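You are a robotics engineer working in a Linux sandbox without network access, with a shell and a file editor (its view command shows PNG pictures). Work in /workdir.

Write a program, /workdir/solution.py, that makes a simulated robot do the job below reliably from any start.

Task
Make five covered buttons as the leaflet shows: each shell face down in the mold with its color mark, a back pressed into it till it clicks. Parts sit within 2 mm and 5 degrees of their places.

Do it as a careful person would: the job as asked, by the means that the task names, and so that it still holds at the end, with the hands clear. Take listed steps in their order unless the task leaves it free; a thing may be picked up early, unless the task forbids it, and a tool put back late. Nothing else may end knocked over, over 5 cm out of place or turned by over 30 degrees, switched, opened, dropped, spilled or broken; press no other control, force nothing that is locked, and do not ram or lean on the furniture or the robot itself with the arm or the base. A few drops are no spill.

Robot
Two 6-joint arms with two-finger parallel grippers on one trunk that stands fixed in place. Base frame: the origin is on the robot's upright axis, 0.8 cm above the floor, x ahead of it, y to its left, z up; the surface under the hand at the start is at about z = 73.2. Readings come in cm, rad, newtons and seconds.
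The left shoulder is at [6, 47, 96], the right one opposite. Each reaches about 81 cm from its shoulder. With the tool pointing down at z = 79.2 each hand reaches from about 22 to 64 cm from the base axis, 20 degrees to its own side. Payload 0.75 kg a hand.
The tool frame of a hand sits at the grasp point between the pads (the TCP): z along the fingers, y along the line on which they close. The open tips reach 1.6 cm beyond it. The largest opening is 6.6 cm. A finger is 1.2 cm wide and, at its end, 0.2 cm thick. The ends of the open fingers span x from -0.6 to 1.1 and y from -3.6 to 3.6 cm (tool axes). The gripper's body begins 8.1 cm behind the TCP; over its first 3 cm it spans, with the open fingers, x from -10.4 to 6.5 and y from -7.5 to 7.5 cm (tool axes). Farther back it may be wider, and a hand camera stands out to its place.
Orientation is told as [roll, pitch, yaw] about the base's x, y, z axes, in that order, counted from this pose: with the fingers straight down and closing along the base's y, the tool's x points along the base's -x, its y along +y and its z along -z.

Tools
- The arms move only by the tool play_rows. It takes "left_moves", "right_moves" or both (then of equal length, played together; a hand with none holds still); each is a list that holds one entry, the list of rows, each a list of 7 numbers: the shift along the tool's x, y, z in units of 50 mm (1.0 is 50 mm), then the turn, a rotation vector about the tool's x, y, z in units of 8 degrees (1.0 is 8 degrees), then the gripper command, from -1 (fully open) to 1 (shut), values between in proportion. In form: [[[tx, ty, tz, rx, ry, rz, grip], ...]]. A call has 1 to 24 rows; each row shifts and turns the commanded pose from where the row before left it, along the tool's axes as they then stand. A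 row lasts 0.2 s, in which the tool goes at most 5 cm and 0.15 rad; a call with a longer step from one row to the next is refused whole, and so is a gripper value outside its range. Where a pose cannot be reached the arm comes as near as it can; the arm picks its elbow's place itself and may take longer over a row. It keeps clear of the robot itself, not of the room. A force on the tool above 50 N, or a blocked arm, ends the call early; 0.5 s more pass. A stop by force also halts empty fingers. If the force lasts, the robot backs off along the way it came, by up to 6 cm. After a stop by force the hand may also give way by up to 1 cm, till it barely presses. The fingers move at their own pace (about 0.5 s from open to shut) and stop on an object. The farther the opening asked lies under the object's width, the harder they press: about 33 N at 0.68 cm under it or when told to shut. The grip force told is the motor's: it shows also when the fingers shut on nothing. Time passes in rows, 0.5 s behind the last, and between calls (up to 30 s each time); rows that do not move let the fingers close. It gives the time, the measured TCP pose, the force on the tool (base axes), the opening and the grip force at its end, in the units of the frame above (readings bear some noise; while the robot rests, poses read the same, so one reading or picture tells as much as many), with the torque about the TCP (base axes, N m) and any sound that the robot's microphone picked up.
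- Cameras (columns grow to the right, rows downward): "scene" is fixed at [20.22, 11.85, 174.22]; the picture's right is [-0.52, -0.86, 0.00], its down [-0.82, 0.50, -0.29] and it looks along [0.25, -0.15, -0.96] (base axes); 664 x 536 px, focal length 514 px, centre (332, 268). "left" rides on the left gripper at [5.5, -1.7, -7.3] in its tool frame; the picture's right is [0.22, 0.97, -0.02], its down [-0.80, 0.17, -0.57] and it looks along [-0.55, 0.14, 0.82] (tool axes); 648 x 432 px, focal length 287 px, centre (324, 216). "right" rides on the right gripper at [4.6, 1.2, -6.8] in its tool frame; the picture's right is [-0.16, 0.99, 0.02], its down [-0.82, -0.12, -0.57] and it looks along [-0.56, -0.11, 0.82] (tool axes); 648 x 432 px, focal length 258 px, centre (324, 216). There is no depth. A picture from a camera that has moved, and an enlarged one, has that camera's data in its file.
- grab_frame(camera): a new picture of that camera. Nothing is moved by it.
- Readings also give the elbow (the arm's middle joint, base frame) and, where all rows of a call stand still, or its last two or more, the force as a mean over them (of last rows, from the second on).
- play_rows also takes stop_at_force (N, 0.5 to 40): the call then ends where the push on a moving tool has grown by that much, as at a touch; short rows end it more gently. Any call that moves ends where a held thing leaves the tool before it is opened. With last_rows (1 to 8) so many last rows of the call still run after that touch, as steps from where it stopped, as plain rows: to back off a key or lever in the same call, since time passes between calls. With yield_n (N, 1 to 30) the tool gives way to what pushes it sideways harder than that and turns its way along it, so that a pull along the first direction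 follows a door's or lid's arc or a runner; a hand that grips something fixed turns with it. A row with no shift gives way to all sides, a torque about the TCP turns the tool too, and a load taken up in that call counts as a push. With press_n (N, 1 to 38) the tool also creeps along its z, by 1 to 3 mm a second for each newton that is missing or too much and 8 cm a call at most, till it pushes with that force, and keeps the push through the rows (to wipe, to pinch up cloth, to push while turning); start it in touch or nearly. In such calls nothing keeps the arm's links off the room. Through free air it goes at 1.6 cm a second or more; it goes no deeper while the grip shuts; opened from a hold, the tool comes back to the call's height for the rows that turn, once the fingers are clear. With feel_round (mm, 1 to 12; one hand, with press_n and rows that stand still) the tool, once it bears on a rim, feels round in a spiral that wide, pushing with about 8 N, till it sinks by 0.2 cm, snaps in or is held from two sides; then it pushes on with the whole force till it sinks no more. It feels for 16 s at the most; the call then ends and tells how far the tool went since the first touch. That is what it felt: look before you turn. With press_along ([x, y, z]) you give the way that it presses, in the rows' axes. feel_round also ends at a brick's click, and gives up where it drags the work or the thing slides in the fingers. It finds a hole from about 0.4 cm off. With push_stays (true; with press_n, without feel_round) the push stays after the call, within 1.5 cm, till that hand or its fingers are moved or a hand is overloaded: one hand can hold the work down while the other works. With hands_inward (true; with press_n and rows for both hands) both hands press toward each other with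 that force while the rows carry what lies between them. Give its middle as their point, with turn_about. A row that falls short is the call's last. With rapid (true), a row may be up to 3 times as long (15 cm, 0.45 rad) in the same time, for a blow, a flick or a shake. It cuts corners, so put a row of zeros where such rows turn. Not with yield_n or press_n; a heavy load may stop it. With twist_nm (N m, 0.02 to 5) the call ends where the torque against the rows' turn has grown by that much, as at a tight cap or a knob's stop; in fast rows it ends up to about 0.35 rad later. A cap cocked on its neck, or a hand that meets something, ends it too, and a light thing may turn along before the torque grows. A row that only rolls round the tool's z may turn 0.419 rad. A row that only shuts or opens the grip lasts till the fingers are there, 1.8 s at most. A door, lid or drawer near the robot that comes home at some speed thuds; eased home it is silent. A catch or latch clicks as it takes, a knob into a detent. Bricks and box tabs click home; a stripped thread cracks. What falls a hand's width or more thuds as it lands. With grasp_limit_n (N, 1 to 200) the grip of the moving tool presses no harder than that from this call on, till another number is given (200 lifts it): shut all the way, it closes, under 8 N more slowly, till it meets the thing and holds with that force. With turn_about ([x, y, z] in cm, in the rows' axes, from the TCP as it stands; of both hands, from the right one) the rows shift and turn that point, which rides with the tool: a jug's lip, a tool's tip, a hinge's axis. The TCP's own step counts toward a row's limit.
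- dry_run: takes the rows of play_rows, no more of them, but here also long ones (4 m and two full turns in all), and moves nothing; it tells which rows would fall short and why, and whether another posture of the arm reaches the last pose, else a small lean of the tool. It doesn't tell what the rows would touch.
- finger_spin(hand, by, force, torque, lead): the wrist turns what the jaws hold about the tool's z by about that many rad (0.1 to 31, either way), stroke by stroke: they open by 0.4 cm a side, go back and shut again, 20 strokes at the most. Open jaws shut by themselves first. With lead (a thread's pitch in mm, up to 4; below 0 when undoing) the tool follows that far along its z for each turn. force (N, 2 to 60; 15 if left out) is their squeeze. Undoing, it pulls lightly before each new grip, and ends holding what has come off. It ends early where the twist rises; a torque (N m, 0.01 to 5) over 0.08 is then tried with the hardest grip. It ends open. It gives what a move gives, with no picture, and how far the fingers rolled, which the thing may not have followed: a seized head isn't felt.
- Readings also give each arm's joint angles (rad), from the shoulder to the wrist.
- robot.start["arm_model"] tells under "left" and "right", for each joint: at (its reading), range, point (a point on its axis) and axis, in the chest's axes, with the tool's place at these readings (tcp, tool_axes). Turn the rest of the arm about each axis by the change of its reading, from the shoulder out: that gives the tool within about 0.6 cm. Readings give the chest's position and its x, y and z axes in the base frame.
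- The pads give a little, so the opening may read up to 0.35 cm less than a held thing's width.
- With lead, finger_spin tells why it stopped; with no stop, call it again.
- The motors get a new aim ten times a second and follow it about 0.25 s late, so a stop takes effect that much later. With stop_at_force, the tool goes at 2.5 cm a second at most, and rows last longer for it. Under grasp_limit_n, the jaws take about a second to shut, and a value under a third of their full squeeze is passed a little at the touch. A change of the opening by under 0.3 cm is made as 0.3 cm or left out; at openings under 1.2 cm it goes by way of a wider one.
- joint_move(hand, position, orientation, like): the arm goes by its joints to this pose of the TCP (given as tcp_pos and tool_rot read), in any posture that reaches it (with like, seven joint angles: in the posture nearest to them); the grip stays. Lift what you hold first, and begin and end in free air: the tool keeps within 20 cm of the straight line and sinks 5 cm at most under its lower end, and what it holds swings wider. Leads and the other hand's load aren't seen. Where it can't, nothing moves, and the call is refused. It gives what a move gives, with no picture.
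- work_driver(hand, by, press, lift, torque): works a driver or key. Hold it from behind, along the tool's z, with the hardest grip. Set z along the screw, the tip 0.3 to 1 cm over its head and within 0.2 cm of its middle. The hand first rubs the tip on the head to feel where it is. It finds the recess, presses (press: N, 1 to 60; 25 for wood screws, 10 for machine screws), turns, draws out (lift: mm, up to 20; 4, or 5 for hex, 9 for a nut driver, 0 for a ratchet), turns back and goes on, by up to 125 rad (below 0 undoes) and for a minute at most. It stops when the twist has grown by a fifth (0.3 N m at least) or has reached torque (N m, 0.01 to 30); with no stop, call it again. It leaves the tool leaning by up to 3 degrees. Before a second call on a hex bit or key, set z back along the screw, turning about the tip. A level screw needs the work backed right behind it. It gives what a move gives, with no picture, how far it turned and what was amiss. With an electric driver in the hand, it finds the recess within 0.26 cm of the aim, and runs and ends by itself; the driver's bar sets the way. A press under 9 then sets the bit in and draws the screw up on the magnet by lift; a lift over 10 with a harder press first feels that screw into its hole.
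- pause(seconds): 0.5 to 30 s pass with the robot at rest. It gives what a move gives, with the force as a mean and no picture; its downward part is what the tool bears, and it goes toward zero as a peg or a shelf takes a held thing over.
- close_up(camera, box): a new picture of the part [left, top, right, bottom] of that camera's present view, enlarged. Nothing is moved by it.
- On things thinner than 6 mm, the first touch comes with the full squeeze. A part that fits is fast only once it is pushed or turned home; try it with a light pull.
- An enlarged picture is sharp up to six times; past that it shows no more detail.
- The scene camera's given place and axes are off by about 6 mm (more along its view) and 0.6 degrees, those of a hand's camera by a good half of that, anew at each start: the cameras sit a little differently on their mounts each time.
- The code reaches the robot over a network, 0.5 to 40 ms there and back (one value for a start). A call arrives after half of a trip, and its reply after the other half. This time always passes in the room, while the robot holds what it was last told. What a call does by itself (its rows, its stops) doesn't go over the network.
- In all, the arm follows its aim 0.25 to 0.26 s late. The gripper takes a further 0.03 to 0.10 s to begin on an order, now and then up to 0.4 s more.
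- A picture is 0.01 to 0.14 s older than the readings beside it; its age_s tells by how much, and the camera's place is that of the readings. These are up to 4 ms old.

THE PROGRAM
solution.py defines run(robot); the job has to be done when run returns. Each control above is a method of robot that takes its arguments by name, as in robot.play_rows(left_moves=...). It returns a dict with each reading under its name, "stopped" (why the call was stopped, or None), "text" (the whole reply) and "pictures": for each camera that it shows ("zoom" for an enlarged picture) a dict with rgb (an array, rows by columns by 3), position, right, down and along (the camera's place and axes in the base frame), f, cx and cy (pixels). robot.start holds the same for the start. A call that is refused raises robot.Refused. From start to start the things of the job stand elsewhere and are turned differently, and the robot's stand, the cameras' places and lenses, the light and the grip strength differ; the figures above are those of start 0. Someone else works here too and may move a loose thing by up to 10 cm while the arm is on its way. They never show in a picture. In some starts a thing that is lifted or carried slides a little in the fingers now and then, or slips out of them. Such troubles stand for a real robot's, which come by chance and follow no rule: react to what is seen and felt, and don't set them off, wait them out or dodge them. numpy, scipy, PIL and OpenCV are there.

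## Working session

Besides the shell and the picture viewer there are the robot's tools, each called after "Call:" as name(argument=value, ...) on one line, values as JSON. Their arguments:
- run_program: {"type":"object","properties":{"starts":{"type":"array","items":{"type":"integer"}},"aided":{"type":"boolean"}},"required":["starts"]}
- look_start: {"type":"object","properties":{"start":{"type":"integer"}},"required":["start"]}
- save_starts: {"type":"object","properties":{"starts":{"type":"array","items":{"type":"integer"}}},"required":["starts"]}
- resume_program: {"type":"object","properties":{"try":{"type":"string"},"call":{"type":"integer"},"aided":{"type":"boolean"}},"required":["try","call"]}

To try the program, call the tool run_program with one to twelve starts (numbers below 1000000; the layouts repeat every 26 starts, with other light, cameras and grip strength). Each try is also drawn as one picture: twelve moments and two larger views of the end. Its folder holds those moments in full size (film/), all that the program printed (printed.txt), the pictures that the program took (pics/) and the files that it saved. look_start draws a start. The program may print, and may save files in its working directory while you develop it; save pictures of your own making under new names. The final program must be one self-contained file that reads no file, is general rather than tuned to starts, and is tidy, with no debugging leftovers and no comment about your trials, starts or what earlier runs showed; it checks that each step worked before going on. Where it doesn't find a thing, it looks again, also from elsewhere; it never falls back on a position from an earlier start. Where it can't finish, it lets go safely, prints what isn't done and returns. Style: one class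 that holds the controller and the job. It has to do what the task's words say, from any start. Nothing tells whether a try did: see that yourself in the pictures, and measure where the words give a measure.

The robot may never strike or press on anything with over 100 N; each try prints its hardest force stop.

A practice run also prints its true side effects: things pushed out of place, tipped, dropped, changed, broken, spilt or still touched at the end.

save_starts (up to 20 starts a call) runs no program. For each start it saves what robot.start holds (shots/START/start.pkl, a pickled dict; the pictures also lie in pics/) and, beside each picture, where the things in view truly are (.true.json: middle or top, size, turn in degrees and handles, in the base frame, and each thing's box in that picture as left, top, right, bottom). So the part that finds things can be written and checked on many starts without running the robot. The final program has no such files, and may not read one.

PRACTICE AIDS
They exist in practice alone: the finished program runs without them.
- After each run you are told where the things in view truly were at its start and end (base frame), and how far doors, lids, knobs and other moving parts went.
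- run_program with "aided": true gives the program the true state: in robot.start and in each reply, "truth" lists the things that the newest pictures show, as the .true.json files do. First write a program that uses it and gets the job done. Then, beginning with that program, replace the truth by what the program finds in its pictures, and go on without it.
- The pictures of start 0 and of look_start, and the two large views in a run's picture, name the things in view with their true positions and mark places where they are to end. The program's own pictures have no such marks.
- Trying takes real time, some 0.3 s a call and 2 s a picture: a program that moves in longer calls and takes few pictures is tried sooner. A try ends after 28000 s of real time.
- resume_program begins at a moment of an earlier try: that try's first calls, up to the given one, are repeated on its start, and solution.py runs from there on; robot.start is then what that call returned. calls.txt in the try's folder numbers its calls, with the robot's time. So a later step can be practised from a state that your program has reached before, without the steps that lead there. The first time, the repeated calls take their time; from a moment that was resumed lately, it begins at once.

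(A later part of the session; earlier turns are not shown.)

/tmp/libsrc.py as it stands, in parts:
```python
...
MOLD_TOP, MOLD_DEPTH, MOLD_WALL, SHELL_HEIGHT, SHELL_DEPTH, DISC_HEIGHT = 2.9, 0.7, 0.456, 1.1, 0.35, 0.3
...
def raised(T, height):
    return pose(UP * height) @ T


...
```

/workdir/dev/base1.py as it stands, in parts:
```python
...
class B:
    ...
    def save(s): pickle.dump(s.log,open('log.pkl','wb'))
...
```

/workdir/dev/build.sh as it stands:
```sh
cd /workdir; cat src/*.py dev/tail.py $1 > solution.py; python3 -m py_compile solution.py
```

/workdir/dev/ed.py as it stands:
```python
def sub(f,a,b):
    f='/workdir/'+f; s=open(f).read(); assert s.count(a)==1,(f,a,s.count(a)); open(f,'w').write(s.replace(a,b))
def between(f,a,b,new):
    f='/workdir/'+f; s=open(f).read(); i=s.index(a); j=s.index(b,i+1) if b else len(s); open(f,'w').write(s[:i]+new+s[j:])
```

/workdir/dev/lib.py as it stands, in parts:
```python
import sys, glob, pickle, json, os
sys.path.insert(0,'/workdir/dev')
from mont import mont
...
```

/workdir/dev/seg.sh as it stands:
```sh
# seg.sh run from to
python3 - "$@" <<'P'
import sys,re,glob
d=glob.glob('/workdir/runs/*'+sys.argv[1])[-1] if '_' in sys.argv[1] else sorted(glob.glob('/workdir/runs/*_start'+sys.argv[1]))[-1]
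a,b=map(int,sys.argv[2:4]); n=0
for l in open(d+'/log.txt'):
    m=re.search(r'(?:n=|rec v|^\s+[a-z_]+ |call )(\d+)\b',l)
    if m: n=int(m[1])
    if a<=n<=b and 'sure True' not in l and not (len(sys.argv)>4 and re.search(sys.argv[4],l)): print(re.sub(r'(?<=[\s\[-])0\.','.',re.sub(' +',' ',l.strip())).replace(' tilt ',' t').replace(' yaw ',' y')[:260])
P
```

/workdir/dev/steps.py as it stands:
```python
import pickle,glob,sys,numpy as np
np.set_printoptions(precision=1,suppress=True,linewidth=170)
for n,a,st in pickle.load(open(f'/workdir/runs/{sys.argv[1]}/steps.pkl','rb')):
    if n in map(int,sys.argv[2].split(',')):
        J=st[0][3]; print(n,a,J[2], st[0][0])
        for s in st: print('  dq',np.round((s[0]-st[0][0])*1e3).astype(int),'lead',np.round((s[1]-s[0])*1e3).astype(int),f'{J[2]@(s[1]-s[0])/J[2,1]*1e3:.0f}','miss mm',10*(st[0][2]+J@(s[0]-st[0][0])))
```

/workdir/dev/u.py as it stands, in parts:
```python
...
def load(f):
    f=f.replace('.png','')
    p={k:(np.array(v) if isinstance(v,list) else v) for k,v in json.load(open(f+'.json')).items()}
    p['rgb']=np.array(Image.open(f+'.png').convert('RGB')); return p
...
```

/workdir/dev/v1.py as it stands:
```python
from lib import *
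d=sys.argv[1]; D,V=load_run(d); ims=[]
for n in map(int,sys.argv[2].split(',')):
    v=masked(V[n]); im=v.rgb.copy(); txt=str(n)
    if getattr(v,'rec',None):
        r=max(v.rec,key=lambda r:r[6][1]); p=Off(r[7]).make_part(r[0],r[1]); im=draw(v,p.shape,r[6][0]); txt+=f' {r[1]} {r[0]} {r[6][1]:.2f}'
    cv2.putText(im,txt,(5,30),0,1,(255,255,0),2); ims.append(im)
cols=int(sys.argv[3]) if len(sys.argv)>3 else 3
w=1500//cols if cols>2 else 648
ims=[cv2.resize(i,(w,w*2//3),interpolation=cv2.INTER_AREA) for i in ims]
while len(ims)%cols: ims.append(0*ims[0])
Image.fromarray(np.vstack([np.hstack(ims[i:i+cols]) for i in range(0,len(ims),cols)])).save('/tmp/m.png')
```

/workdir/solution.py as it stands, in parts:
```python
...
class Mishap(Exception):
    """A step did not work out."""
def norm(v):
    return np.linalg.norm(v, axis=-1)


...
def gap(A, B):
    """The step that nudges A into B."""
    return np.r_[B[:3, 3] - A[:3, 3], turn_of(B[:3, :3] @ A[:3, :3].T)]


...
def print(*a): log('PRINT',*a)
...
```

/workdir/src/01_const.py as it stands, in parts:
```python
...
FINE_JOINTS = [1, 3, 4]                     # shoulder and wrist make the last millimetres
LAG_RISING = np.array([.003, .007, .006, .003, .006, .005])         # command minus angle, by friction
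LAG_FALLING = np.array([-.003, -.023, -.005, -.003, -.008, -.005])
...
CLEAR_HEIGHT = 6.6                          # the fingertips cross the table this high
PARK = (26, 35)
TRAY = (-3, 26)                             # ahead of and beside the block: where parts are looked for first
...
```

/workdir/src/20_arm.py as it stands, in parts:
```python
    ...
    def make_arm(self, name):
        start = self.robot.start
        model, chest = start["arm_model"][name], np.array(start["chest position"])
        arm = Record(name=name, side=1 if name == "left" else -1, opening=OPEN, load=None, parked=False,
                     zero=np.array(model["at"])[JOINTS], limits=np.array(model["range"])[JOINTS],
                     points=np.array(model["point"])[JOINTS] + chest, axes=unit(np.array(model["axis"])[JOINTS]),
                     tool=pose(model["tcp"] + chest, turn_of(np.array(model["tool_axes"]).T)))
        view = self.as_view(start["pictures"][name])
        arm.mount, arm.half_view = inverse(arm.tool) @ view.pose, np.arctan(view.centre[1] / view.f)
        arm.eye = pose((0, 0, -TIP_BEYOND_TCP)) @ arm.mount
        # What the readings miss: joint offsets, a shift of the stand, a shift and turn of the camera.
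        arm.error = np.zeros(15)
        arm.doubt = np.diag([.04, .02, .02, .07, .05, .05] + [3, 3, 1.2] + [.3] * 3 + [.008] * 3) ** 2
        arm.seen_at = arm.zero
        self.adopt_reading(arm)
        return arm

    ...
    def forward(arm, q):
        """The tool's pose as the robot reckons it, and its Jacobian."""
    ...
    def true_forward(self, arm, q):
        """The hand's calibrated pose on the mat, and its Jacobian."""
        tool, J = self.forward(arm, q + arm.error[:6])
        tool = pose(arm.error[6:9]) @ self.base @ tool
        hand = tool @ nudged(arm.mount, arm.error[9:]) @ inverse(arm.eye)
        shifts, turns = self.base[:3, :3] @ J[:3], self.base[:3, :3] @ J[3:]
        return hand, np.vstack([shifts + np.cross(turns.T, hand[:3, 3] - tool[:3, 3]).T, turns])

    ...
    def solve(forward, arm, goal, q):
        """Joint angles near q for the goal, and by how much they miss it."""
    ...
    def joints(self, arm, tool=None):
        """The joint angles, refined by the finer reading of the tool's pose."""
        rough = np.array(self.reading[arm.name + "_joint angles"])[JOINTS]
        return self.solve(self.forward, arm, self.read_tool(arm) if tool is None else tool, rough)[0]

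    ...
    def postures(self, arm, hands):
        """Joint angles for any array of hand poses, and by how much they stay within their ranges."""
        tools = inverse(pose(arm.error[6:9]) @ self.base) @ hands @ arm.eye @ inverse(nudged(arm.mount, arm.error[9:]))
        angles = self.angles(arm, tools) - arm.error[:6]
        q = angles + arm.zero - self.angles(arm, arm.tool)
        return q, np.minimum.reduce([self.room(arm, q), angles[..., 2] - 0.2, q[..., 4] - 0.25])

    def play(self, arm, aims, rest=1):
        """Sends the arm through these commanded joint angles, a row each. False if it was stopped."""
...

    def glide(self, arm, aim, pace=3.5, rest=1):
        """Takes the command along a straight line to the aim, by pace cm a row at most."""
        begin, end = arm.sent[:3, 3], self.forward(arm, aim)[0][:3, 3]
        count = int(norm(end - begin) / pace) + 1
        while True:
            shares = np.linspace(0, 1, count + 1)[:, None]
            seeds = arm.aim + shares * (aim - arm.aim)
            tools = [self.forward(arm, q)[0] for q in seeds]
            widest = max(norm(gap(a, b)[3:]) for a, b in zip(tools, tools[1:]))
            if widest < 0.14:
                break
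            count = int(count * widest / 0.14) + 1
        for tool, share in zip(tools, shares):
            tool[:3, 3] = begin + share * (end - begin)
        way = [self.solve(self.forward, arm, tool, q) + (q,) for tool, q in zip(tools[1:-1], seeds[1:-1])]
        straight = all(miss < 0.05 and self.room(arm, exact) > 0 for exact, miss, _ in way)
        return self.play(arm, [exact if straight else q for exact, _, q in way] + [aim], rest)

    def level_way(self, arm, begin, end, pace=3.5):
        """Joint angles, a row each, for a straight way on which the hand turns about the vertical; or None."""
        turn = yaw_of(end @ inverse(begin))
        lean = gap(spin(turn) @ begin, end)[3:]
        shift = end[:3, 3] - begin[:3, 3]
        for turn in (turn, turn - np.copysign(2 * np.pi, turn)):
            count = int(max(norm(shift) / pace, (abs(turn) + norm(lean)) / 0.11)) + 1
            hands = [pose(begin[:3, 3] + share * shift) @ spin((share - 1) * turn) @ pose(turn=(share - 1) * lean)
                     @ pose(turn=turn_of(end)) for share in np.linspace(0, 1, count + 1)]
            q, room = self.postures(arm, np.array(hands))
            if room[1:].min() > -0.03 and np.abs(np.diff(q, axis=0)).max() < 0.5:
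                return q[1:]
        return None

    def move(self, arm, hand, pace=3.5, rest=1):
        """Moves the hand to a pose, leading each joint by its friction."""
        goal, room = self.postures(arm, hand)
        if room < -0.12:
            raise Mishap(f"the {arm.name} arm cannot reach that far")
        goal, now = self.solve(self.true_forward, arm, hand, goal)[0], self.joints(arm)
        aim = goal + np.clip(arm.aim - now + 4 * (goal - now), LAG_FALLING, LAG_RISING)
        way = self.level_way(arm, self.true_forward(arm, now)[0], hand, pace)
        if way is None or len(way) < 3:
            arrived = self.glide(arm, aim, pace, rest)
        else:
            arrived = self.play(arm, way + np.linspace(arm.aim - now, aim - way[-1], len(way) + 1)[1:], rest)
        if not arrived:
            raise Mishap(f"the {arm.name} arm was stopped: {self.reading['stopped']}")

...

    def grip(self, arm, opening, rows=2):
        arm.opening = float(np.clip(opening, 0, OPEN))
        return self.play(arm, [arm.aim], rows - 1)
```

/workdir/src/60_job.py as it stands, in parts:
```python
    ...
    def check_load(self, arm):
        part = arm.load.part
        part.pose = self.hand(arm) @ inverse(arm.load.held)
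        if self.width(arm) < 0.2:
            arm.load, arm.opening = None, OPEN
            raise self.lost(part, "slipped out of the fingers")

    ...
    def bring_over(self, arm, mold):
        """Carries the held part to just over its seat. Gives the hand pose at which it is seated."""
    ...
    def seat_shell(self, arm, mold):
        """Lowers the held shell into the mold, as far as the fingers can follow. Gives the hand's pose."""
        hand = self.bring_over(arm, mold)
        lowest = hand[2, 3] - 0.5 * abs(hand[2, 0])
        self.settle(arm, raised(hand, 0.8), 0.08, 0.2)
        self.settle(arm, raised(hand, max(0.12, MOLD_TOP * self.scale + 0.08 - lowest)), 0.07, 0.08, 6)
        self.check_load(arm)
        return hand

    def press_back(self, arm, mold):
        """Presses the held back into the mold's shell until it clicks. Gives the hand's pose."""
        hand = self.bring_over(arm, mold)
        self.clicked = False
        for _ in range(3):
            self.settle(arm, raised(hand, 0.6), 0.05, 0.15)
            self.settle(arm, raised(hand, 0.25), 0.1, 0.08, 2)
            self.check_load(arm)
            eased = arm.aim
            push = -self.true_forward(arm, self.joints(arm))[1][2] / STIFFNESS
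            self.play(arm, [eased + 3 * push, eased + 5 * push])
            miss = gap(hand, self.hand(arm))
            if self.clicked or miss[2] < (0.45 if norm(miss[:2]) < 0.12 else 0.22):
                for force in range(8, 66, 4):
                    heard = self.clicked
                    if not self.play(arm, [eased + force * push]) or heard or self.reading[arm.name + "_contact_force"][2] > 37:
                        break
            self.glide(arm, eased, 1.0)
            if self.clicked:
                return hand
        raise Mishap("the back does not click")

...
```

```bash
cd /workdir && cat > /tmp/e.py <<'E'
import sys; sys.path.insert(0,'/workdir/dev')
from ed import *
between('src/20_arm.py','    def move(','    def grip(','''    def lead(self, arm):
        """How far the command lies below the hand, as an angle of the shoulder."""
        q = self.joints(arm)
        lifts = self.forward(arm, q)[1][2]
        return lifts @ (arm.aim - q) / lifts[1]

    def note_sag(self, arm, before):
        """Learns from a move up or down how far the shoulder sags."""
        shift = gap(before, self.hand(arm))
        if abs(shift[2]) > max(0.1, 0.7 * norm(shift[:2])):
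            usual = LAG_RISING[1] if shift[2] < 0 else LAG_FALLING[1] - .004
            arm.sag = np.clip(self.lead(arm) - usual, -.025, min(arm.sag + .004, .005))

    def move(self, arm, hand, rest=1):
        """Moves the hand to a pose, leading each joint by its friction."""
        goal, room = self.postures(arm, hand)
        if room < -0.12:
            raise Mishap(f"the {arm.name} arm cannot reach that far")
        goal, q, before = self.solve(self.true_forward, arm, hand, goal)[0], self.joints(arm), self.hand(arm)
        aim = goal + np.clip(arm.aim - q + 4 * (goal - q), LAG_FALLING, LAG_RISING)
        aim[1] += arm.sag
        way = self.level_way(arm, before, hand)
        if way is None or len(way) < 3:
            arrived = self.glide(arm, aim, PACE, rest)
        else:
            arrived = self.play(arm, way + np.linspace(arm.aim - q, aim - way[-1], len(way) + 1)[1:], rest)
        if not arrived:
            raise Mishap(f"the {arm.name} arm did not get there: {self.reading['stopped'] or 'out of reach'}")
        self.note_sag(arm, before)

    def settle(self, arm, hand, sideways, vertical, tries=10):
        """Brings the fingertips the last millimetres to a pose, asking less with each try. False if it fails."""
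        for count in range(tries + 1):
            now, J = self.true_forward(arm, self.joints(arm))
            miss = hand[:3, 3] - now[:3, 3]
            near = max(norm(miss[:2]) / sideways, abs(miss[2]) / vertical) < 1 + count / 8
            if near or count == tries:
                return near
            step = np.zeros(6)
            step[FINE_JOINTS] = 0.8 * np.linalg.solve(J[:3, FINE_JOINTS], miss)
            lead = self.lead(arm) - arm.sag
            if abs(step[1] * J[2, 1]) < vertical / 2:
                step[1] = 0
            elif step[1] > 0:
                step[1] += max(0, LAG_RISING[1] - .003 - lead)
            else:
                step[1] += min(-.002, LAG_FALLING[1] - lead)
            if not self.glide(arm, arm.aim + step, 0.6, rest=0):
                return False
            self.note_sag(arm, now)

''')
sub('src/20_arm.py','def glide(self, arm, aim, pace=3.5, rest=1)','def glide(self, arm, aim, pace, rest=1)')
sub('src/20_arm.py','def level_way(self, arm, begin, end, pace=3.5)','def level_way(self, arm, begin, end)')
sub('src/20_arm.py','norm(shift) / pace','norm(shift) / PACE')
sub('src/20_arm.py','load=None, parked=False,','load=None, parked=False, sag=0,')
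sub('src/01_const.py','PARK = (26, 35)','PACE = 3.5                                  # cm a row\nPARK = (26, 35)')
sub('src/60_job.py','''        hand = self.bring_over(arm, mold)
        self.clicked = False
        for _ in range(3):
''','''        self.clicked = False
        for _ in range(3):
            hand = self.bring_over(arm, mold)
''')
E
python3 /tmp/e.py; cat > dev/peek.py <<'E'
def run(robot):
    import numpy as np
    s=robot.start
    cam=min(("left","right"),key=lambda n:s[n+"_tcp_pos"][2])
    def peek(s):
        r=robot.close_up(camera=cam,box=[230,110,470,270])
        p=np.array(s[cam+"_tcp_pos"])
        print(p, s[cam+"_gripper_width"], s[cam+"_gripper_force"], s[cam+"_contact_force"],[(t["centre"],t["yaw"],t["tilt"]) for t in r["truth"] if t["name"]=="mold block" or np.linalg.norm(np.array(t["centre"])-p)<4.5])
    peek(s)
    w=s[cam+"_gripper_width"]
    for d in (0.4,0.4,0.8,1.2,2):
        peek(robot.play_rows(**{cam+"_moves":[[[0]*6+[1-2*(w+d)/6.6]]]}))
E
cp dev/peek.py solution.py
```

```text
(no output)
```

Call:
resume_program(try="027_start21", call=551, aided=true)

```text
start 21: the program ran to its end; ended at 618 s after 11 calls; force stops 0; side effects: cb block is still touched; picture: runs/028_start21/film.png
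truly, at the start (base frame, cm): mold block middle [55.6, -3.4, 76.3], turned -82.0 degrees; button shell middle [57.4, 25.5, 77.0], turned -82.0 degrees; button shell middle [50.8, 16.3, 77.0], turned -82.0 degrees; button shell middle [65.5, 21.7, 77.0], turned -82.0 degrees; button shell middle [49.6, 24.4, 77.0], turned -82.0 degrees; button shell middle [58.6, 17.4, 77.0], turned -82.0 degrees; small button back middle [55.8, -28.5, 76.4], turned -106.0 degrees; medium button back middle [72.7, -36.9, 76.4], turned 29.0 degrees; large button back middle [55.6, -36.1, 76.4], turned -67.0 degrees; medium button back middle [65.0, -38.6, 76.4], turned -81.0 degrees; small button back middle [56.0, -20.1, 76.4], turned 94.0 degrees; shell board middle [57.3, 23.7, 75.7], turned -82.0 degrees
truly, at the end (base frame, cm): mold block middle [55.6, -3.3, 76.3], turned -82.0 degrees; button shell middle [54.8, 7.2, 77.5], turned -85.0 degrees; button shell middle [55.5, 2.5, 77.5], turned -49.0 degrees; button shell middle [56.2, -3.7, 77.6], turned -76.0 degrees; button shell middle [57.1, -9.1, 77.5], turned -155.0 degrees; button shell middle [57.9, -13.7, 77.5], turned -135.0 degrees; small button back middle [57.9, -13.7, 78.3], turned -83.0 degrees; medium button back middle [57.1, -9.1, 78.3], turned 94.0 degrees; large button back middle [55.6, -36.1, 76.4], turned -67.0 degrees; small button back middle [54.8, 7.2, 78.3], turned 99.0 degrees; shell board middle [57.3, 23.7, 75.7], turned -82.0 degrees; backs board middle [66.1, -29.3, 75.4], turned -88.0 degrees; button leaflet middle [87.3, 3.4, 87.7], turned -78.0 degrees
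[55.8  -3.53 79.55] 4.44 21.9 [-10.5, 12.3, 2.6] [([55.6, -3.4, 76.3], -82.0, 0), ([56.3, -3.4, 77.8], -71.0, 1)]
[55.62 -3.62 79.44] 4.83 0.1 [2.8, -3.6, -0.7] [([55.6, -3.4, 76.3], -82.0, 0), ([56.2, -3.7, 77.6], -76.0, 9)]
[55.63 -3.62 79.44] 4.83 0.1 [-1.8, 2.1, -0.5] [([55.6, -3.4, 76.3], -82.0, 0), ([56.2, -3.7, 77.6], -76.0, 9)]
[55.47 -3.7  79.45] 5.22 0.1 [-7.7, 6.9, 1.0] [([55.6, -3.4, 76.3], -82.0, 0), ([56.2, -3.7, 77.6], -76.0, 9)]
[55.28 -3.91 79.46] 5.63 0.1 [-2.7, 2.5, 0.1] [([55.6, -3.4, 76.3], -82.0, 0), ([56.2, -3.7, 77.6], -76.0, 9)]
[55.14 -4.08 79.47] 6.43 0.0 [-3.0, 3.7, 1.2] [([55.6, -3.3, 76.3], -82.0, 0), ([56.2, -3.7, 77.6], -76.0, 9)]
```

```bash
cd /workdir && python3 -c "
from PIL import Image; import glob
f=sorted(glob.glob('runs/028_start21/pics/*zoom*.png')); ims=[Image.open(x) for x in f]; ims=[ims[i] for i in (0,1,5)]
w,h=ims[0].size; m=Image.new('RGB',(3*w,h))
for i,im in enumerate(ims): m.paste(im,(i*w,0))
m.resize((1500,333)).save('/tmp/m.png')"
```

```text
(no output)
```

View /tmp/m.png

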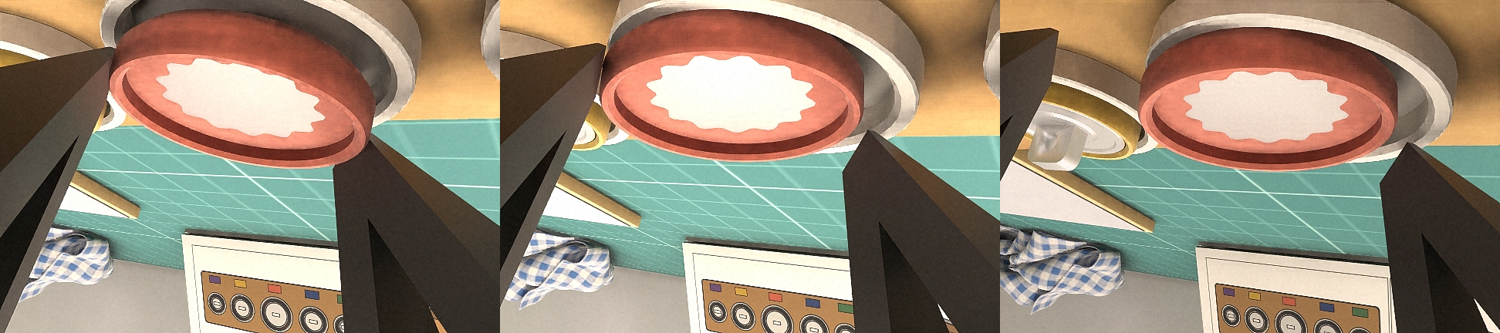

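```bash
cd /workdir && cat > /tmp/e.py <<'E'
import sys; sys.path.insert(0,'/workdir/dev')
from ed import *
between('src/60_job.py','        lowest = hand[2, 3] - 0.5','        self.check_load(arm)\n        return hand','''        self.settle(arm, raised(hand, 0.9), 0.08, 0.15)
        tips = np.abs(self.hand(arm)[2, :2]) @ (0.55, arm.load.width / 2)
        release = max(0.15, MOLD_TOP * self.scale + 0.2 + tips - hand[2, 3])
        self.settle(arm, raised(hand, release), 0.08, 0.07, 6)
''')
E
python3 /tmp/e.py; sh dev/build.sh dev/full.py
```

```text
(no output)
```

Call:
run_program(starts=[19,21,29,2,4,5,6,9], aided=true)

```text
start 19: the program ran to its end; ended at 536 s after 481 calls; force stops 0; side effects: none; picture: runs/029_start19/film.png
truly, at the start (base frame, cm): mold block middle [43.5, 8.4, 74.7], turned -81.0 degrees; button shell middle [44.9, 37.3, 75.4], turned -81.0 degrees; button shell middle [38.4, 27.8, 75.4], turned -81.0 degrees; button shell middle [53.2, 33.5, 75.4], turned -81.0 degrees; button shell middle [37.1, 36.1, 75.4], turned -81.0 degrees; button shell middle [46.2, 29.1, 75.4], turned -81.0 degrees; small button back middle [50.8, -24.5, 74.9], turned -19.0 degrees; medium button back middle [52.5, -11.0, 74.9], turned -56.0 degrees; large button back middle [59.1, -21.4, 74.9], turned 172.0 degrees; medium button back middle [42.4, -14.4, 74.9], turned 76.0 degrees; small button back middle [66.5, -13.3, 73.9], turned -155.0 degrees; backs board middle [53.0, -17.0, 73.8], turned -81.0 degrees; shell board middle [44.8, 35.4, 74.1], turned -81.0 degrees
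truly, at the end (base frame, cm): mold block middle [43.5, 8.4, 74.7], turned -81.0 degrees; button shell middle [42.6, 18.8, 75.9], turned -102.0 degrees; button shell middle [44.2, 8.6, 75.9], turned -123.0 degrees; button shell middle [45.1, 2.8, 75.9], turned 179.0 degrees; button shell middle [45.9, -1.8, 75.9], turned -159.0 degrees; small button back middle [45.9, -1.8, 76.7], turned 99.0 degrees; large button back middle [44.2, 8.6, 76.7], turned -81.0 degrees; medium button back middle [45.1, 2.8, 76.7], turned 98.0 degrees; small button back middle [42.6, 18.8, 76.7], turned -81.0 degrees; backs board middle [53.0, -17.0, 73.8], turned -81.0 degrees; shell board middle [44.8, 35.4, 74.1], turned -81.0 degrees; button leaflet middle [76.6, 11.0, 85.9], turned -76.0 degrees

start 21: the program ran to its end; ended at 562 s after 506 calls; force stops 0; side effects: none; picture: runs/029_start21/film.png
truly, at the start (base frame, cm): mold block middle [55.6, -3.4, 76.3], turned -82.0 degrees; button shell middle [57.4, 25.5, 77.0], turned -82.0 degrees; button shell middle [50.8, 16.3, 77.0], turned -82.0 degrees; button shell middle [65.5, 21.7, 77.0], turned -82.0 degrees; button shell middle [49.6, 24.4, 77.0], turned -82.0 degrees; button shell middle [58.6, 17.4, 77.0], turned -82.0 degrees; small button back middle [55.8, -28.5, 76.4], turned -106.0 degrees; medium button back middle [72.7, -36.9, 76.4], turned 29.0 degrees; large button back middle [55.6, -36.1, 76.4], turned -67.0 degrees; medium button back middle [65.0, -38.6, 76.4], turned -81.0 degrees; small button back middle [56.0, -20.1, 76.4], turned 94.0 degrees; shell board middle [57.3, 23.7, 75.7], turned -82.0 degrees
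truly, at the end (base frame, cm): mold block middle [55.6, -3.4, 76.3], turned -82.0 degrees; button shell middle [54.9, 7.2, 77.5], turned -92.0 degrees; button shell middle [55.5, 2.5, 77.5], turned -53.0 degrees; button shell middle [56.3, -3.3, 77.5], turned -87.0 degrees; button shell middle [57.1, -9.1, 77.5], turned -145.0 degrees; button shell middle [57.9, -13.7, 77.5], turned -151.0 degrees; small button back middle [57.9, -13.7, 78.3], turned -83.0 degrees; medium button back middle [57.1, -9.1, 78.3], turned 95.0 degrees; large button back middle [56.3, -3.3, 78.3], turned 67.0 degrees; medium button back middle [55.5, 2.5, 78.3], turned 98.0 degrees; small button back middle [54.9, 7.2, 78.3], turned 99.0 degrees; backs board middle [66.1, -29.3, 75.4], turned -88.0 degrees; shell board middle [57.3, 23.7, 75.7], turned -82.0 degrees; button leaflet middle [87.3, 3.4, 87.7], turned -78.0 degrees; folded yellow t-shirt middle [51.7, 52.2, 78.0], turned -81.0 degrees; folded yellow t-shirt middle [52.7, 52.7, 75.9], turned -83.0 degrees

start 29: the program ran to its end; ended at 624 s after 511 calls; force stops 0; side effects: none; picture: runs/029_start29/film.png
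truly, at the start (base frame, cm): mold block middle [44.3, 3.9, 74.6], turned -82.0 degrees; button shell middle [46.4, 32.6, 75.3], turned -82.0 degrees; button shell middle [39.7, 24.2, 75.3], turned -82.0 degrees; button shell middle [54.3, 29.1, 75.3], turned -82.0 degrees; button shell middle [38.7, 31.6, 75.3], turned -82.0 degrees; button shell middle [47.4, 25.2, 75.3], turned -82.0 degrees; small button back middle [66.2, -17.0, 74.7], turned -67.0 degrees; medium button back middle [49.9, -30.1, 74.7], turned 116.0 degrees; large button back middle [62.2, -25.6, 74.7], turned -38.0 degrees; medium button back middle [41.9, -31.8, 74.5], turned 123.0 degrees; small button back middle [55.9, -28.7, 74.7], turned 131.0 degrees; shell board middle [46.3, 30.9, 73.9], turned -82.0 degrees; backs board middle [53.9, -21.8, 73.6], turned -89.0 degrees; button leaflet middle [77.0, 11.2, 85.9], turned -82.0 degrees
truly, at the end (base frame, cm): mold block middle [44.3, 3.9, 74.6], turned -82.0 degrees; button shell middle [43.6, 15.2, 75.9], turned -106.0 degrees; button shell middle [44.2, 10.2, 75.9], turned -95.0 degrees; button shell middle [45.1, 4.0, 75.9], turned -116.0 degrees; button shell middle [45.9, -2.2, 75.9], turned -171.0 degrees; button shell middle [46.6, -7.1, 75.9], turned 151.0 degrees; small button back middle [43.6, 15.2, 76.7], turned -90.0 degrees; medium button back middle [44.2, 10.2, 76.7], turned -82.0 degrees; large button back middle [45.1, 4.0, 76.7], turned 99.0 degrees; medium button back middle [45.9, -2.2, 76.7], turned -83.0 degrees; small button back middle [46.6, -7.1, 76.7], turned -83.0 degrees; shell board middle [46.3, 30.9, 73.9], turned -82.0 degrees; backs board middle [53.8, -21.8, 73.6], turned -89.0 degrees; folded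 yellow t-shirt middle [41.0, 59.5, 76.2], turned -81.0 degrees; button leaflet middle [77.0, 11.2, 85.9], turned -82.0 degrees; folded yellow t-shirt middle [41.9, 60.0, 74.1], turned -84.0 degrees

start 2: the program ran to its end; ended at 486 s after 459 calls; force stops 0; side effects: none; picture: runs/029_start2/film.png
truly, at the start (base frame, cm): mold block middle [49.3, 1.7, 76.1], turned -97.0 degrees; button shell middle [58.4, 29.3, 76.6], turned -97.0 degrees; button shell middle [49.1, 21.7, 76.6], turned -97.0 degrees; button shell middle [65.7, 23.3, 76.6], turned -97.0 degrees; button shell middle [50.1, 30.2, 76.6], turned -97.0 degrees; button shell middle [57.4, 20.8, 76.6], turned -97.0 degrees; small button back middle [55.6, -35.3, 76.2], turned -76.0 degrees; medium button back middle [37.6, -28.0, 75.2], turned 164.0 degrees; large button back middle [61.4, -24.7, 76.2], turned -117.0 degrees; medium button back middle [43.4, -32.6, 76.2], turned -5.0 degrees; small button back middle [53.0, -27.8, 76.2], turned -132.0 degrees; backs board middle [53.0, -25.9, 75.0], turned -102.0 degrees; shell board middle [57.8, 27.4, 75.3], turned -97.0 degrees
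truly, at the end (base frame, cm): mold block middle [49.3, 1.7, 76.1], turned -97.0 degrees; button shell middle [51.5, 13.2, 77.4], turned -102.0 degrees; button shell middle [50.8, 8.0, 77.4], turned -93.0 degrees; button shell middle [50.1, 1.6, 77.4], turned -130.0 degrees; button shell middle [49.4, -4.8, 77.4], turned -37.0 degrees; button shell middle [48.7, -10.0, 77.4], turned -58.0 degrees; small button back middle [48.7, -10.0, 78.3], turned 83.0 degrees; medium button back middle [50.8, 8.0, 78.3], turned -96.0 degrees; large button back middle [50.1, 1.6, 78.3], turned -97.0 degrees; medium button back middle [49.4, -4.8, 78.3], turned 83.0 degrees; small button back middle [51.5, 13.2, 78.3], turned -97.0 degrees; shell board middle [57.8, 27.4, 75.3], turned -97.0 degrees; backs board middle [53.0, -25.9, 75.0], turned -102.0 degrees; button leaflet middle [80.8, 0.5, 88.1], turned -96.0 degrees; folded yellow t-shirt middle [59.6, 56.4, 77.7], turned -95.0 degrees; folded yellow t-shirt middle [60.6, 56.7, 75.5], turned -98.0 degrees

start 4: the program ran to its end; ended at 549 s after 501 calls; force stops 0; side effects: none; picture: runs/029_start4/film.png
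truly, at the start (base frame, cm): mold block middle [46.0, 7.0, 76.1], turned -77.0 degrees; button shell middle [45.2, 36.0, 76.9], turned -77.0 degrees; button shell middle [39.4, 25.8, 76.9], turned -77.0 degrees; button shell middle [53.9, 32.7, 76.9], turned -77.0 degrees; button shell middle [37.4, 34.2, 76.9], turned -77.0 degrees; button shell middle [47.2, 27.6, 76.9], turned -77.0 degrees; small button back middle [50.5, -23.0, 76.3], turned 75.0 degrees; medium button back middle [46.8, -15.7, 76.3], turned -76.0 degrees; large button back middle [63.9, -25.5, 76.3], turned -22.0 degrees; medium button back middle [45.2, -26.9, 75.3], turned -180.0 degrees; small button back middle [58.8, -22.3, 76.3], turned 149.0 degrees; shell board middle [45.3, 34.1, 75.5], turned -77.0 degrees; backs board middle [60.0, -20.6, 75.1], turned -76.0 degrees
truly, at the end (base frame, cm): mold block middle [46.0, 7.0, 76.1], turned -77.0 degrees; button shell middle [45.3, 13.3, 77.4], turned -75.0 degrees; button shell middle [46.8, 7.2, 77.4], turned -110.0 degrees; button shell middle [48.2, 1.1, 77.4], turned -46.0 degrees; button shell middle [49.3, -3.8, 77.4], turned -175.0 degrees; medium button back middle [45.3, 13.3, 78.3], turned -77.0 degrees; large button back middle [46.8, 7.2, 78.3], turned 104.0 degrees; medium button back middle [48.2, 1.1, 78.3], turned 103.0 degrees; small button back middle [49.3, -3.8, 78.3], turned -77.0 degrees; shell board middle [45.3, 34.1, 75.5], turned -77.0 degrees; backs board middle [60.0, -20.6, 75.1], turned -76.0 degrees; button leaflet middle [79.2, 12.2, 88.2], turned -77.0 degrees

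start 5: the program ran to its end; ended at 692 s after 554 calls; force stops 1, the hardest at 50 N; side effects: none; picture: runs/029_start5/film.png
truly, at the start (base frame, cm): mold block middle [45.0, 7.4, 75.2], turned -76.0 degrees; button shell middle [44.0, 36.3, 76.1], turned -76.0 degrees; button shell middle [37.9, 26.5, 76.1], turned -76.0 degrees; button shell middle [52.7, 33.5, 76.1], turned -76.0 degrees; button shell middle [36.0, 34.3, 76.1], turned -76.0 degrees; button shell middle [45.9, 28.5, 76.1], turned -76.0 degrees; small button back middle [64.2, -23.3, 75.5], turned 97.0 degrees; medium button back middle [57.1, -26.3, 75.5], turned -103.0 degrees; large button back middle [65.1, -13.4, 75.5], turned -83.0 degrees; medium button back middle [43.3, -19.0, 74.5], turned -63.0 degrees; small button back middle [44.5, -25.7, 74.5], turned -74.0 degrees; backs board middle [58.9, -19.1, 74.4], turned -68.0 degrees; shell board middle [44.0, 34.5, 74.7], turned -76.0 degrees
truly, at the end (base frame, cm): mold block middle [45.0, 7.4, 75.2], turned -76.0 degrees; button shell middle [43.3, 17.7, 76.5], turned -97.0 degrees; button shell middle [44.3, 13.3, 76.5], turned -90.0 degrees; button shell middle [45.7, 7.6, 76.5], turned -105.0 degrees; button shell middle [47.1, 2.0, 76.5], turned -48.0 degrees; button shell middle [48.2, -2.6, 76.5], turned -136.0 degrees; small button back middle [48.2, -2.6, 77.3], turned 104.0 degrees; medium button back middle [47.1, 2.0, 77.3], turned -76.0 degrees; large button back middle [45.7, 7.6, 77.3], turned -76.0 degrees; medium button back middle [44.3, 13.3, 77.3], turned -76.0 degrees; small button back middle [43.3, 17.7, 77.3], turned -76.0 degrees; shell board middle [44.0, 34.5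, 74.7], turned -76.0 degrees; backs board middle [58.9, -19.1, 74.4], turned -68.0 degrees; button leaflet middle [78.2, 13.3, 86.8], turned -72.0 degrees

start 6: the program ran to its end; ended at 449 s after 442 calls; force stops 0; side effects: none; picture: runs/029_start6/film.png
truly, at the start (base frame, cm): mold block middle [46.8, -2.1, 76.4], turned -88.0 degrees; button shell middle [51.5, 26.5, 76.9], turned -88.0 degrees; button shell middle [43.0, 17.8, 76.9], turned -88.0 degrees; button shell middle [60.1, 21.9, 76.9], turned -88.0 degrees; button shell middle [42.6, 26.1, 76.9], turned -88.0 degrees; button shell middle [51.8, 18.2, 76.9], turned -88.0 degrees; small button back middle [42.6, -32.6, 76.5], turned -17.0 degrees; medium button back middle [57.3, -35.8, 76.5], turned -78.0 degrees; large button back middle [61.4, -25.1, 76.5], turned -103.0 degrees; medium button back middle [52.7, -37.5, 76.5], turned -170.0 degrees; small button back middle [44.7, -40.2, 75.5], turned 169.0 degrees; backs board middle [53.4, -28.4, 75.3], turned -88.0 degrees; shell board middle [51.1, 24.6, 75.6], turned -88.0 degrees; button leaflet middle [77.7, -0.7, 87.4], turned -92.0 degrees
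truly, at the end (base frame, cm): mold block middle [46.8, -2.1, 76.4], turned -88.0 degrees; button shell middle [47.1, 9.8, 77.8], turned -106.0 degrees; button shell middle [47.3, 4.4, 77.8], turned -101.0 degrees; button shell middle [47.6, -2.1, 77.8], turned -103.0 degrees; button shell middle [47.9, -8.7, 77.8], turned 140.0 degrees; button shell middle [48.0, -14.0, 77.8], turned -140.0 degrees; small button back middle [47.1, 9.8, 78.7], turned 93.0 degrees; medium button back middle [47.3, 4.4, 78.7], turned -88.0 degrees; large button back middle [47.6, -2.1, 78.7], turned -87.0 degrees; medium button back middle [47.9, -8.7, 78.7], turned -87.0 degrees; small button back middle [48.0, -14.0, 78.7], turned -88.0 degrees; backs board middle [53.4, -28.4, 75.3], turned -88.0 degrees; shell board middle [51.1, 24.6, 75.6], turned -88.0 degrees; button leaflet middle [77.7, -0.7, 87.4], turned -92.0 degrees; folded yellow t-shirt middle [48.3, 53.5, 78.0], turned -86.0 degrees; folded yellow t-shirt middle [49.3, 54.0, 75.8], turned -89.0 degrees

start 9: the program ran to its end; ended at 489 s after 476 calls; force stops 0; side effects: none; picture: runs/029_start9/film.png
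truly, at the start (base frame, cm): mold block middle [49.8, -8.4, 75.5], turned -96.0 degrees; button shell middle [58.1, 19.2, 76.1], turned -130.0 degrees; button shell middle [49.1, 12.6, 76.1], turned -96.0 degrees; button shell middle [66.9, 13.5, 76.1], turned -96.0 degrees; button shell middle [49.9, 20.0, 76.1], turned -96.0 degrees; button shell middle [58.0, 11.5, 76.1], turned -96.0 degrees; small button back middle [56.6, -43.1, 75.6], turned 44.0 degrees; medium button back middle [42.4, -43.2, 75.6], turned -79.0 degrees; large button back middle [47.3, -43.5, 75.6], turned -79.0 degrees; medium button back middle [45.3, -30.4, 75.6], turned -85.0 degrees; small button back middle [40.0, -28.6, 74.7], turned -163.0 degrees; shell board middle [58.2, 17.3, 74.9], turned -96.0 degrees; backs board middle [52.1, -37.1, 74.6], turned -95.0 degrees
truly, at the end (base frame, cm): mold block middle [49.7, -8.5, 75.5], turned -96.0 degrees; button shell middle [51.6, 1.9, 76.7], turned -144.0 degrees; button shell middle [51.1, -2.8, 76.7], turned -140.0 degrees; button shell middle [50.5, -8.6, 76.7], turned -116.0 degrees; button shell middle [49.8, -14.3, 76.7], turned -153.0 degrees; button shell middle [49.3, -18.9, 76.7], turned 179.0 degrees; small button back middle [49.3, -18.9, 77.5], turned 83.0 degrees; medium button back middle [49.8, -14.3, 77.5], turned 83.0 degrees; large button back middle [50.5, -8.6, 77.5], turned 84.0 degrees; medium button back middle [51.1, -2.8, 77.5], turned -96.0 degrees; small button back middle [51.6, 1.9, 77.5], turned 84.0 degrees; shell board middle [58.2, 17.3, 74.9], turned -96.0 degrees; backs board middle [52.1, -37.1, 74.6], turned -95.0 degrees; button leaflet middle [82.2, -12.5, 87.5], turned -98.0 degrees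; folded yellow t-shirt middle [60.0, 46.4, 77.2], turned -95.0 degrees; folded yellow t-shirt middle [61.0, 46.7, 75.1], turned -98.0 degrees
```

```bash
cd /workdir; python3 dev/sum.py runs/029_* | sed 's/(True, True),\? \?/T/g'
```

```text
== runs/029_start19 | 32 11.2s scan l1p5 | 69 -11.2s l2p20 
 99 11.2b scan scan scan r10p40> HF0.06/0 l1p5 | 186 -11.2b r2p20 | 216 6.2s l1p5 | 246 -6.2s l2p10 | 273 6.2b r8p-0> l1p5 | 336 -6.2b r3p25 | 368 0.0s l1p5 
 398 0.0b r6p15> !! call 412 stopped in row 1 (right hand): the held thing left the tool; the commande [the right arm did not get there: stopped in row 1 ] [a large back slipped out of the fingers] scan r6p15> l1p5 
 END 0.9251 [[25.9, 8.3, 2.7]] [TTTTT]
== runs/029_start2 | 32 11.2s scan l2p5 | 72 -11.2s l7p40 
 106 11.2b scan scan scan r6p5> l1p5 | 194 -11.2b r1p5 | 230 6.2s l2p10 | 262 -6.2s l3p35 | 292 6.2b r6p5> l1p15 | 354 -6.2b r2p15 | 383 0.0s l2p25 | 421 0.0b r3p30 
 END 1.0374 [[29.1, 9.3, 3.0]] [TTTTT]
== runs/029_start21 | 42 11.2s scan scan l2p20 | 85 -11.2s l6p15> r2p20 
 142 11.2b scan scan scan r8p10> l2p25 | 229 -11.2b r4p25 | 263 6.2s l3p30 | 295 -6.2s l6p5> r2p20 | 349 6.2b r14p15k14> l4p35 
 409 -6.2b r45p35 S[-0.08, -0.15, 0.09] 86.9 t0.0 | 444 0.0s l6p40 
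 472 0.0b r46p35 S[-0.04, -0.02, 0.01] -121.2 t0.0 
 END 0.9436 [[26.5, 8.5, 2.7]] [TTTTT]
== runs/029_start29 | 32 11.2s scan scan l1p5 | 78 -11.2s l4p35 
 109 11.2b scan scan scan r24p-25k32> HT0.6/5 l1p5 S[-0.05, 0.08, 0.09] 82.4 t0.0 
 206 -11.2b scan scan scan scan r1p10 | 276 6.2s l1p5 | 304 -6.2s l2p20 | 333 6.2b r6p-0> l1p5 | 400 -6.2b r2p20 | 442 0.0s l2p10 | 475 0.0b r4p30 
 END 1.0046 [[28.2, 9.0, 2.9]] [TTTTT]
== runs/029_start4 | 32 11.2s scan scan l1p5 | 71 -11.2s l3p30 
 104 11.2b scan scan scan r6p5> l1p5 
 197 -11.2b r2p20 S[-0.03, -0.04, 0.13] -90.4 t0.0 | 235 6.2s l1p5 | 265 -6.2s l2p20 | 300 6.2b r6p-0> l1p5 | 364 -6.2b r4p-30 | 398 0.0s l2p5 | 433 0.0b r7p20> l1p5 
 END 1.0065 [[28.2, 9.1, 2.9]] [TTTTT]
== runs/029_start5 | 35 11.2s scan l1p5 | 71 -11.2s l3p25 
 99 11.2b scan scan scan r6p-0> l1p5 
 200 -11.2b scan scan scan scan scan r8p30k14 | 280 6.2s l1p5 | 308 -6.2s l2p15 | 338 6.2b r6p-0> l1p5 | 400 -6.2b r4p30 | 438 0.0s l1p5 
 469 0.0b r17p40k29> HT0.26/1 l1p5 !! call 509 stopped in row 1 (left hand): the force on the tool passed its limit at 5 [the fingers missed a large back] l1p5 l1p5 
 END 0.9383 [[26.3, 8.5, 2.7]] [TTTTT]
== runs/029_start6 | 32 11.2s scan l2p5 | 70 -11.2s l6p5> r2p5 | 129 11.2b scan r6p5> l1p5 | 197 -11.2b r1p5 | 232 6.2s l2p10 | 265 -6.2s l4p35 | 293 6.2b r4p35 | 332 -6.2b r1p5 | 373 0.0s l2p25 | 403 0.0b r2p20 
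 END 1.0620 [[29.8, 9.6, 3.1]] [TTTTT]
== runs/029_start9 | 32 11.2s scan l2p25 | 70 -11.2s l6p20> r1p5 | 130 11.2b scan r8p-35k14 
 178 -11.2b r1p5 S[-0.01, -0.01, 0.13] 89.8 t0.0 | 214 6.2s l3p30 | 248 -6.2s l5p5> r1p5 | 303 6.2b r3p25 | 367 -6.2b r1p-0 | 409 0.0s l6p35 | 438 0.0b r2p15 
 END 0.9380 [[26.3, 8.4, 2.7]] [TTTTT]
```

```bash
cd /workdir && sh dev/seg.sh 5 490 530 | cut -c1-200; python3 dev/steps.py 029_start5 505,506,507,508,509; echo; sh dev/seg.sh 19 399 420 | cut -c1-260;  echo; sh dev/seg.sh 29 170 206 fit_block | cut -c1-200
```

```text
rec v493 large back 1 ([27.03 -6.49 .32] y119.8 t.1 .82) true [26.46 -7.02] d4.0 y-62 t0
take n=493 t=637 cpu=257 large back mold0.0
route 493 large back mold0.0 -> plan(left 1.1 w0.5 pitch5 skew0 z0.28 rest=False)
rec v499 large back 1 ([27.35 -6.49 .31] y-60.5 t.2 .80) true [26.85 -7.12] d4.0 y-62 t0
settle 501 0 [.02 .04 .21] Fz 3.30
!! call 509 stopped in row 1 (left hand): the force on the tool passed its limit at 50 N (the readings are from after the stop); the commanded pose is now the measured one []
settle 509 8 [ .05 -.18 .59] Fz 3.50
grip 510 2.37 .00
PRINT Trying again: the fingers missed a large back
take n=511 t=657 cpu=258 large back mold0.0
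route 511 large back mold0.0 -> plan(left 1.1 w0.5 pitch5 skew0 z0.28 rest=False)
rec v514 large back 1 ([28.91 -6.84 .32] y121.1 t.2 .77) true [28.3 -7.51] d4.0 y-60 t0
route 514 large back mold0.0 -> plan(left 1.1 w0.5 pitch5 skew0 z0.28 rest=False)
rec v519 large back 1 ([28.92 -6.83 .33] y121.2 t.1 .81) true [28.3 -7.51] d4.0 y-60 t0
settle 523 2 [ .07 -.03 -. ] Fz 2.00
settle 526 3 [-.02 .05 -.1 ] Fz -5.90
grip 527 .36 33.00
press_back n=527 t=669 cpu=259 left mold0.0

rec v404 large back 1 ([ 55.57 -29.27 1.32] y-16.8 t.1 .84) true [ 54.77 -29.49] d3.9 y163 t0
settle 407 1 [-.01 .06 -. ] Fz 2.30
settle 409 2 [-.07 -.09 -.01] Fz 4.00
grip 410 .34 33.30
set_down n=410 t=464 cpu=114 right .
!! call 412 stopped in row 1 (right hand): the held thing left the tool; the commanded pose is now the measured one []
PRINT Trying again: the right arm did not get there: stopped in row 1 (right hand): the held thing left the tool; the commanded pose is now the measured one
PRINT Trying again: a large back slipped out of the fingers
scan n=414 t=468 cpu=115 right back
rec v416 large back 1 ([ 55.39 -29.24 1.3 ] y-10.6 t.3 .81) true [ 54.58 -29.46] d3.9 y170 t0
colour [-.67 -.08 .74]
take n=416 t=468 cpu=117 large back mold0.0
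route 416 large back mold0.0 -> plan(right 6.3 w0.5 pitch15 skew0 z0.35 rest=True)
rec v420 large back 1 ([ 55.42 -29.23 1.28] y-10.6 t.1 .79) true [ 54.58 -29.46] d3.9 y170 t0

rec v171 small back 1 ([28.68 -4.07 .38] y149.8 t.3 .76) true [28.22 -3.82] d2.3 y-31 t0
settle 175 2 [.14 .01 .06] Fz 3.00
settle 178 3 [-.07 .04 -.04] Fz 3.20
grip 179 .40 32.80
press_back n=179 t=250 cpu=104 left mold11.2
held 184 True [.67 .67 .69] [ .06 -.04 -.1 ] [-. . -.] [45.56 9.1 6.9 ] y90.1 t.6 true [44.99 9.4 ] d2.3 y-90 t1
settle 191 5 [-.04 -.01 -.04] Fz 1.90
settle 193 2 [.04 .01 .02] Fz 3.00
press 194 [ .07 -.02 .17] [-.4, .9, 5.9]
press 195 [ .09 -.03 .15] [-4.5, 2.7, 11.3]
press 196 [ .08 -.03 .15] [-2.7, 3.1, 14.5]
press 197 [ .09 -.03 .14] [1.1, -.4, 17.3]
press 198 [ .09 -.03 .14] [-6.7, 3.4, 20.6]
!! call 199 None ['heard: snap']
press 199 [ .09 -.05 -.01] [3.2, -1.6, 23.3]
press 200 [ .07 -.04 -.01] [-5.8, 4.0, 24.9]
grip 202 1.67 .10
rec v206 small back 1 ([45.55 8.81 3.37] y-97.6 t.2 .73) true [45.05 9.09] d2.3 y-98 t0
SEATED small back mold11.2 [-.05 .08 .09] y82.4 t.0
complete n=206 t=273 cpu=105 mold-11.2 back
```

```bash
cd /workdir && python3 dev/steps.py 029_start5 501,523; cd dev; python3 v1.py ../runs/029_start5 498,501,513 3
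```

```text
501 (0.12, 0.25) [  0.  -53.2 -27.3  -0.3  -1.4   0. ] [ 1.1  0.8  1.3 -0.   1.   0.3]
  dq [0 0 0 0 0 0] lead [ -2   9   8   3 -11  -5] 13 miss mm [0.2 0.4 2.1]
501 (0.1, 0.08) [  0.  -53.2 -27.3  -0.3  -1.4   0. ] [ 1.1  0.8  1.3 -0.   1.   0.3]
  dq [0 0 0 0 0 0] lead [ -2   9   8   3 -11  -5] 13 miss mm [ 0.2  0.4 12.1]
  dq [ -1  12   0   1 -15   0] lead [ -2  16   8   3 -15  -4] 19 miss mm [ 0.4 -0.3  5.8]
  dq [  0  12   0  -2 -16   5] lead [ -3  25   8   7 -21  -9] 28 miss mm [ 0.5 -0.5  5.7]
  dq [  0  10   5   1 -24   4] lead [ -2  36   3   6 -20  -9] 37 miss mm [ 0.4 -0.9  5.8]
  dq [ -1   9   8   1 -28   7] lead [ -2  46   0   7 -20 -11] 45 miss mm [ 0.7 -1.   5.8]
  dq [ -1   9   7   1 -28   7] lead [ -2  54   2   8 -26 -11] 54 miss mm [ 0.7 -1.2  5.9]
  dq [ -1  11   2   2 -23   9] lead [ -2  61   6  10 -34 -13] 63 miss mm [ 0.5 -1.6  6. ]
  dq [  0  11   2   1 -25  16] lead [ -2  70   6  11 -35 -20] 72 miss mm [ 0.6 -2.   6. ]
  dq [ -1  12   1   4 -23  16] lead [0 0 0 0 0 0] -0 miss mm [ 0.5 -1.8  5.9]
523 (0.1, 0.08) [  0.  -54.  -27.8  -0.3  -1.6   0. ] [ 1.1  0.8  1.3 -0.   1.   0.3]
  dq [0 0 0 0 0 0] lead [-1  9 -1  7  9 -3] 10 miss mm [ 0.7 -0.3 10. ]
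  dq [-1 11 -1  9 -7 -5] lead [ 0 13  0  1  3  3] 13 miss mm [-0.5  0.   4.1]
  dq [  0  21   1   8 -12  -4] lead [ 0 10 -1 -1  2  2] 9 miss mm [-1.1  1.3 -1.3]
  dq [  0  21   0   4 -16  -2] lead [ -1 -22   0   0   1  -1] -22 miss mm [-0.2  0.4 -1. ]
```

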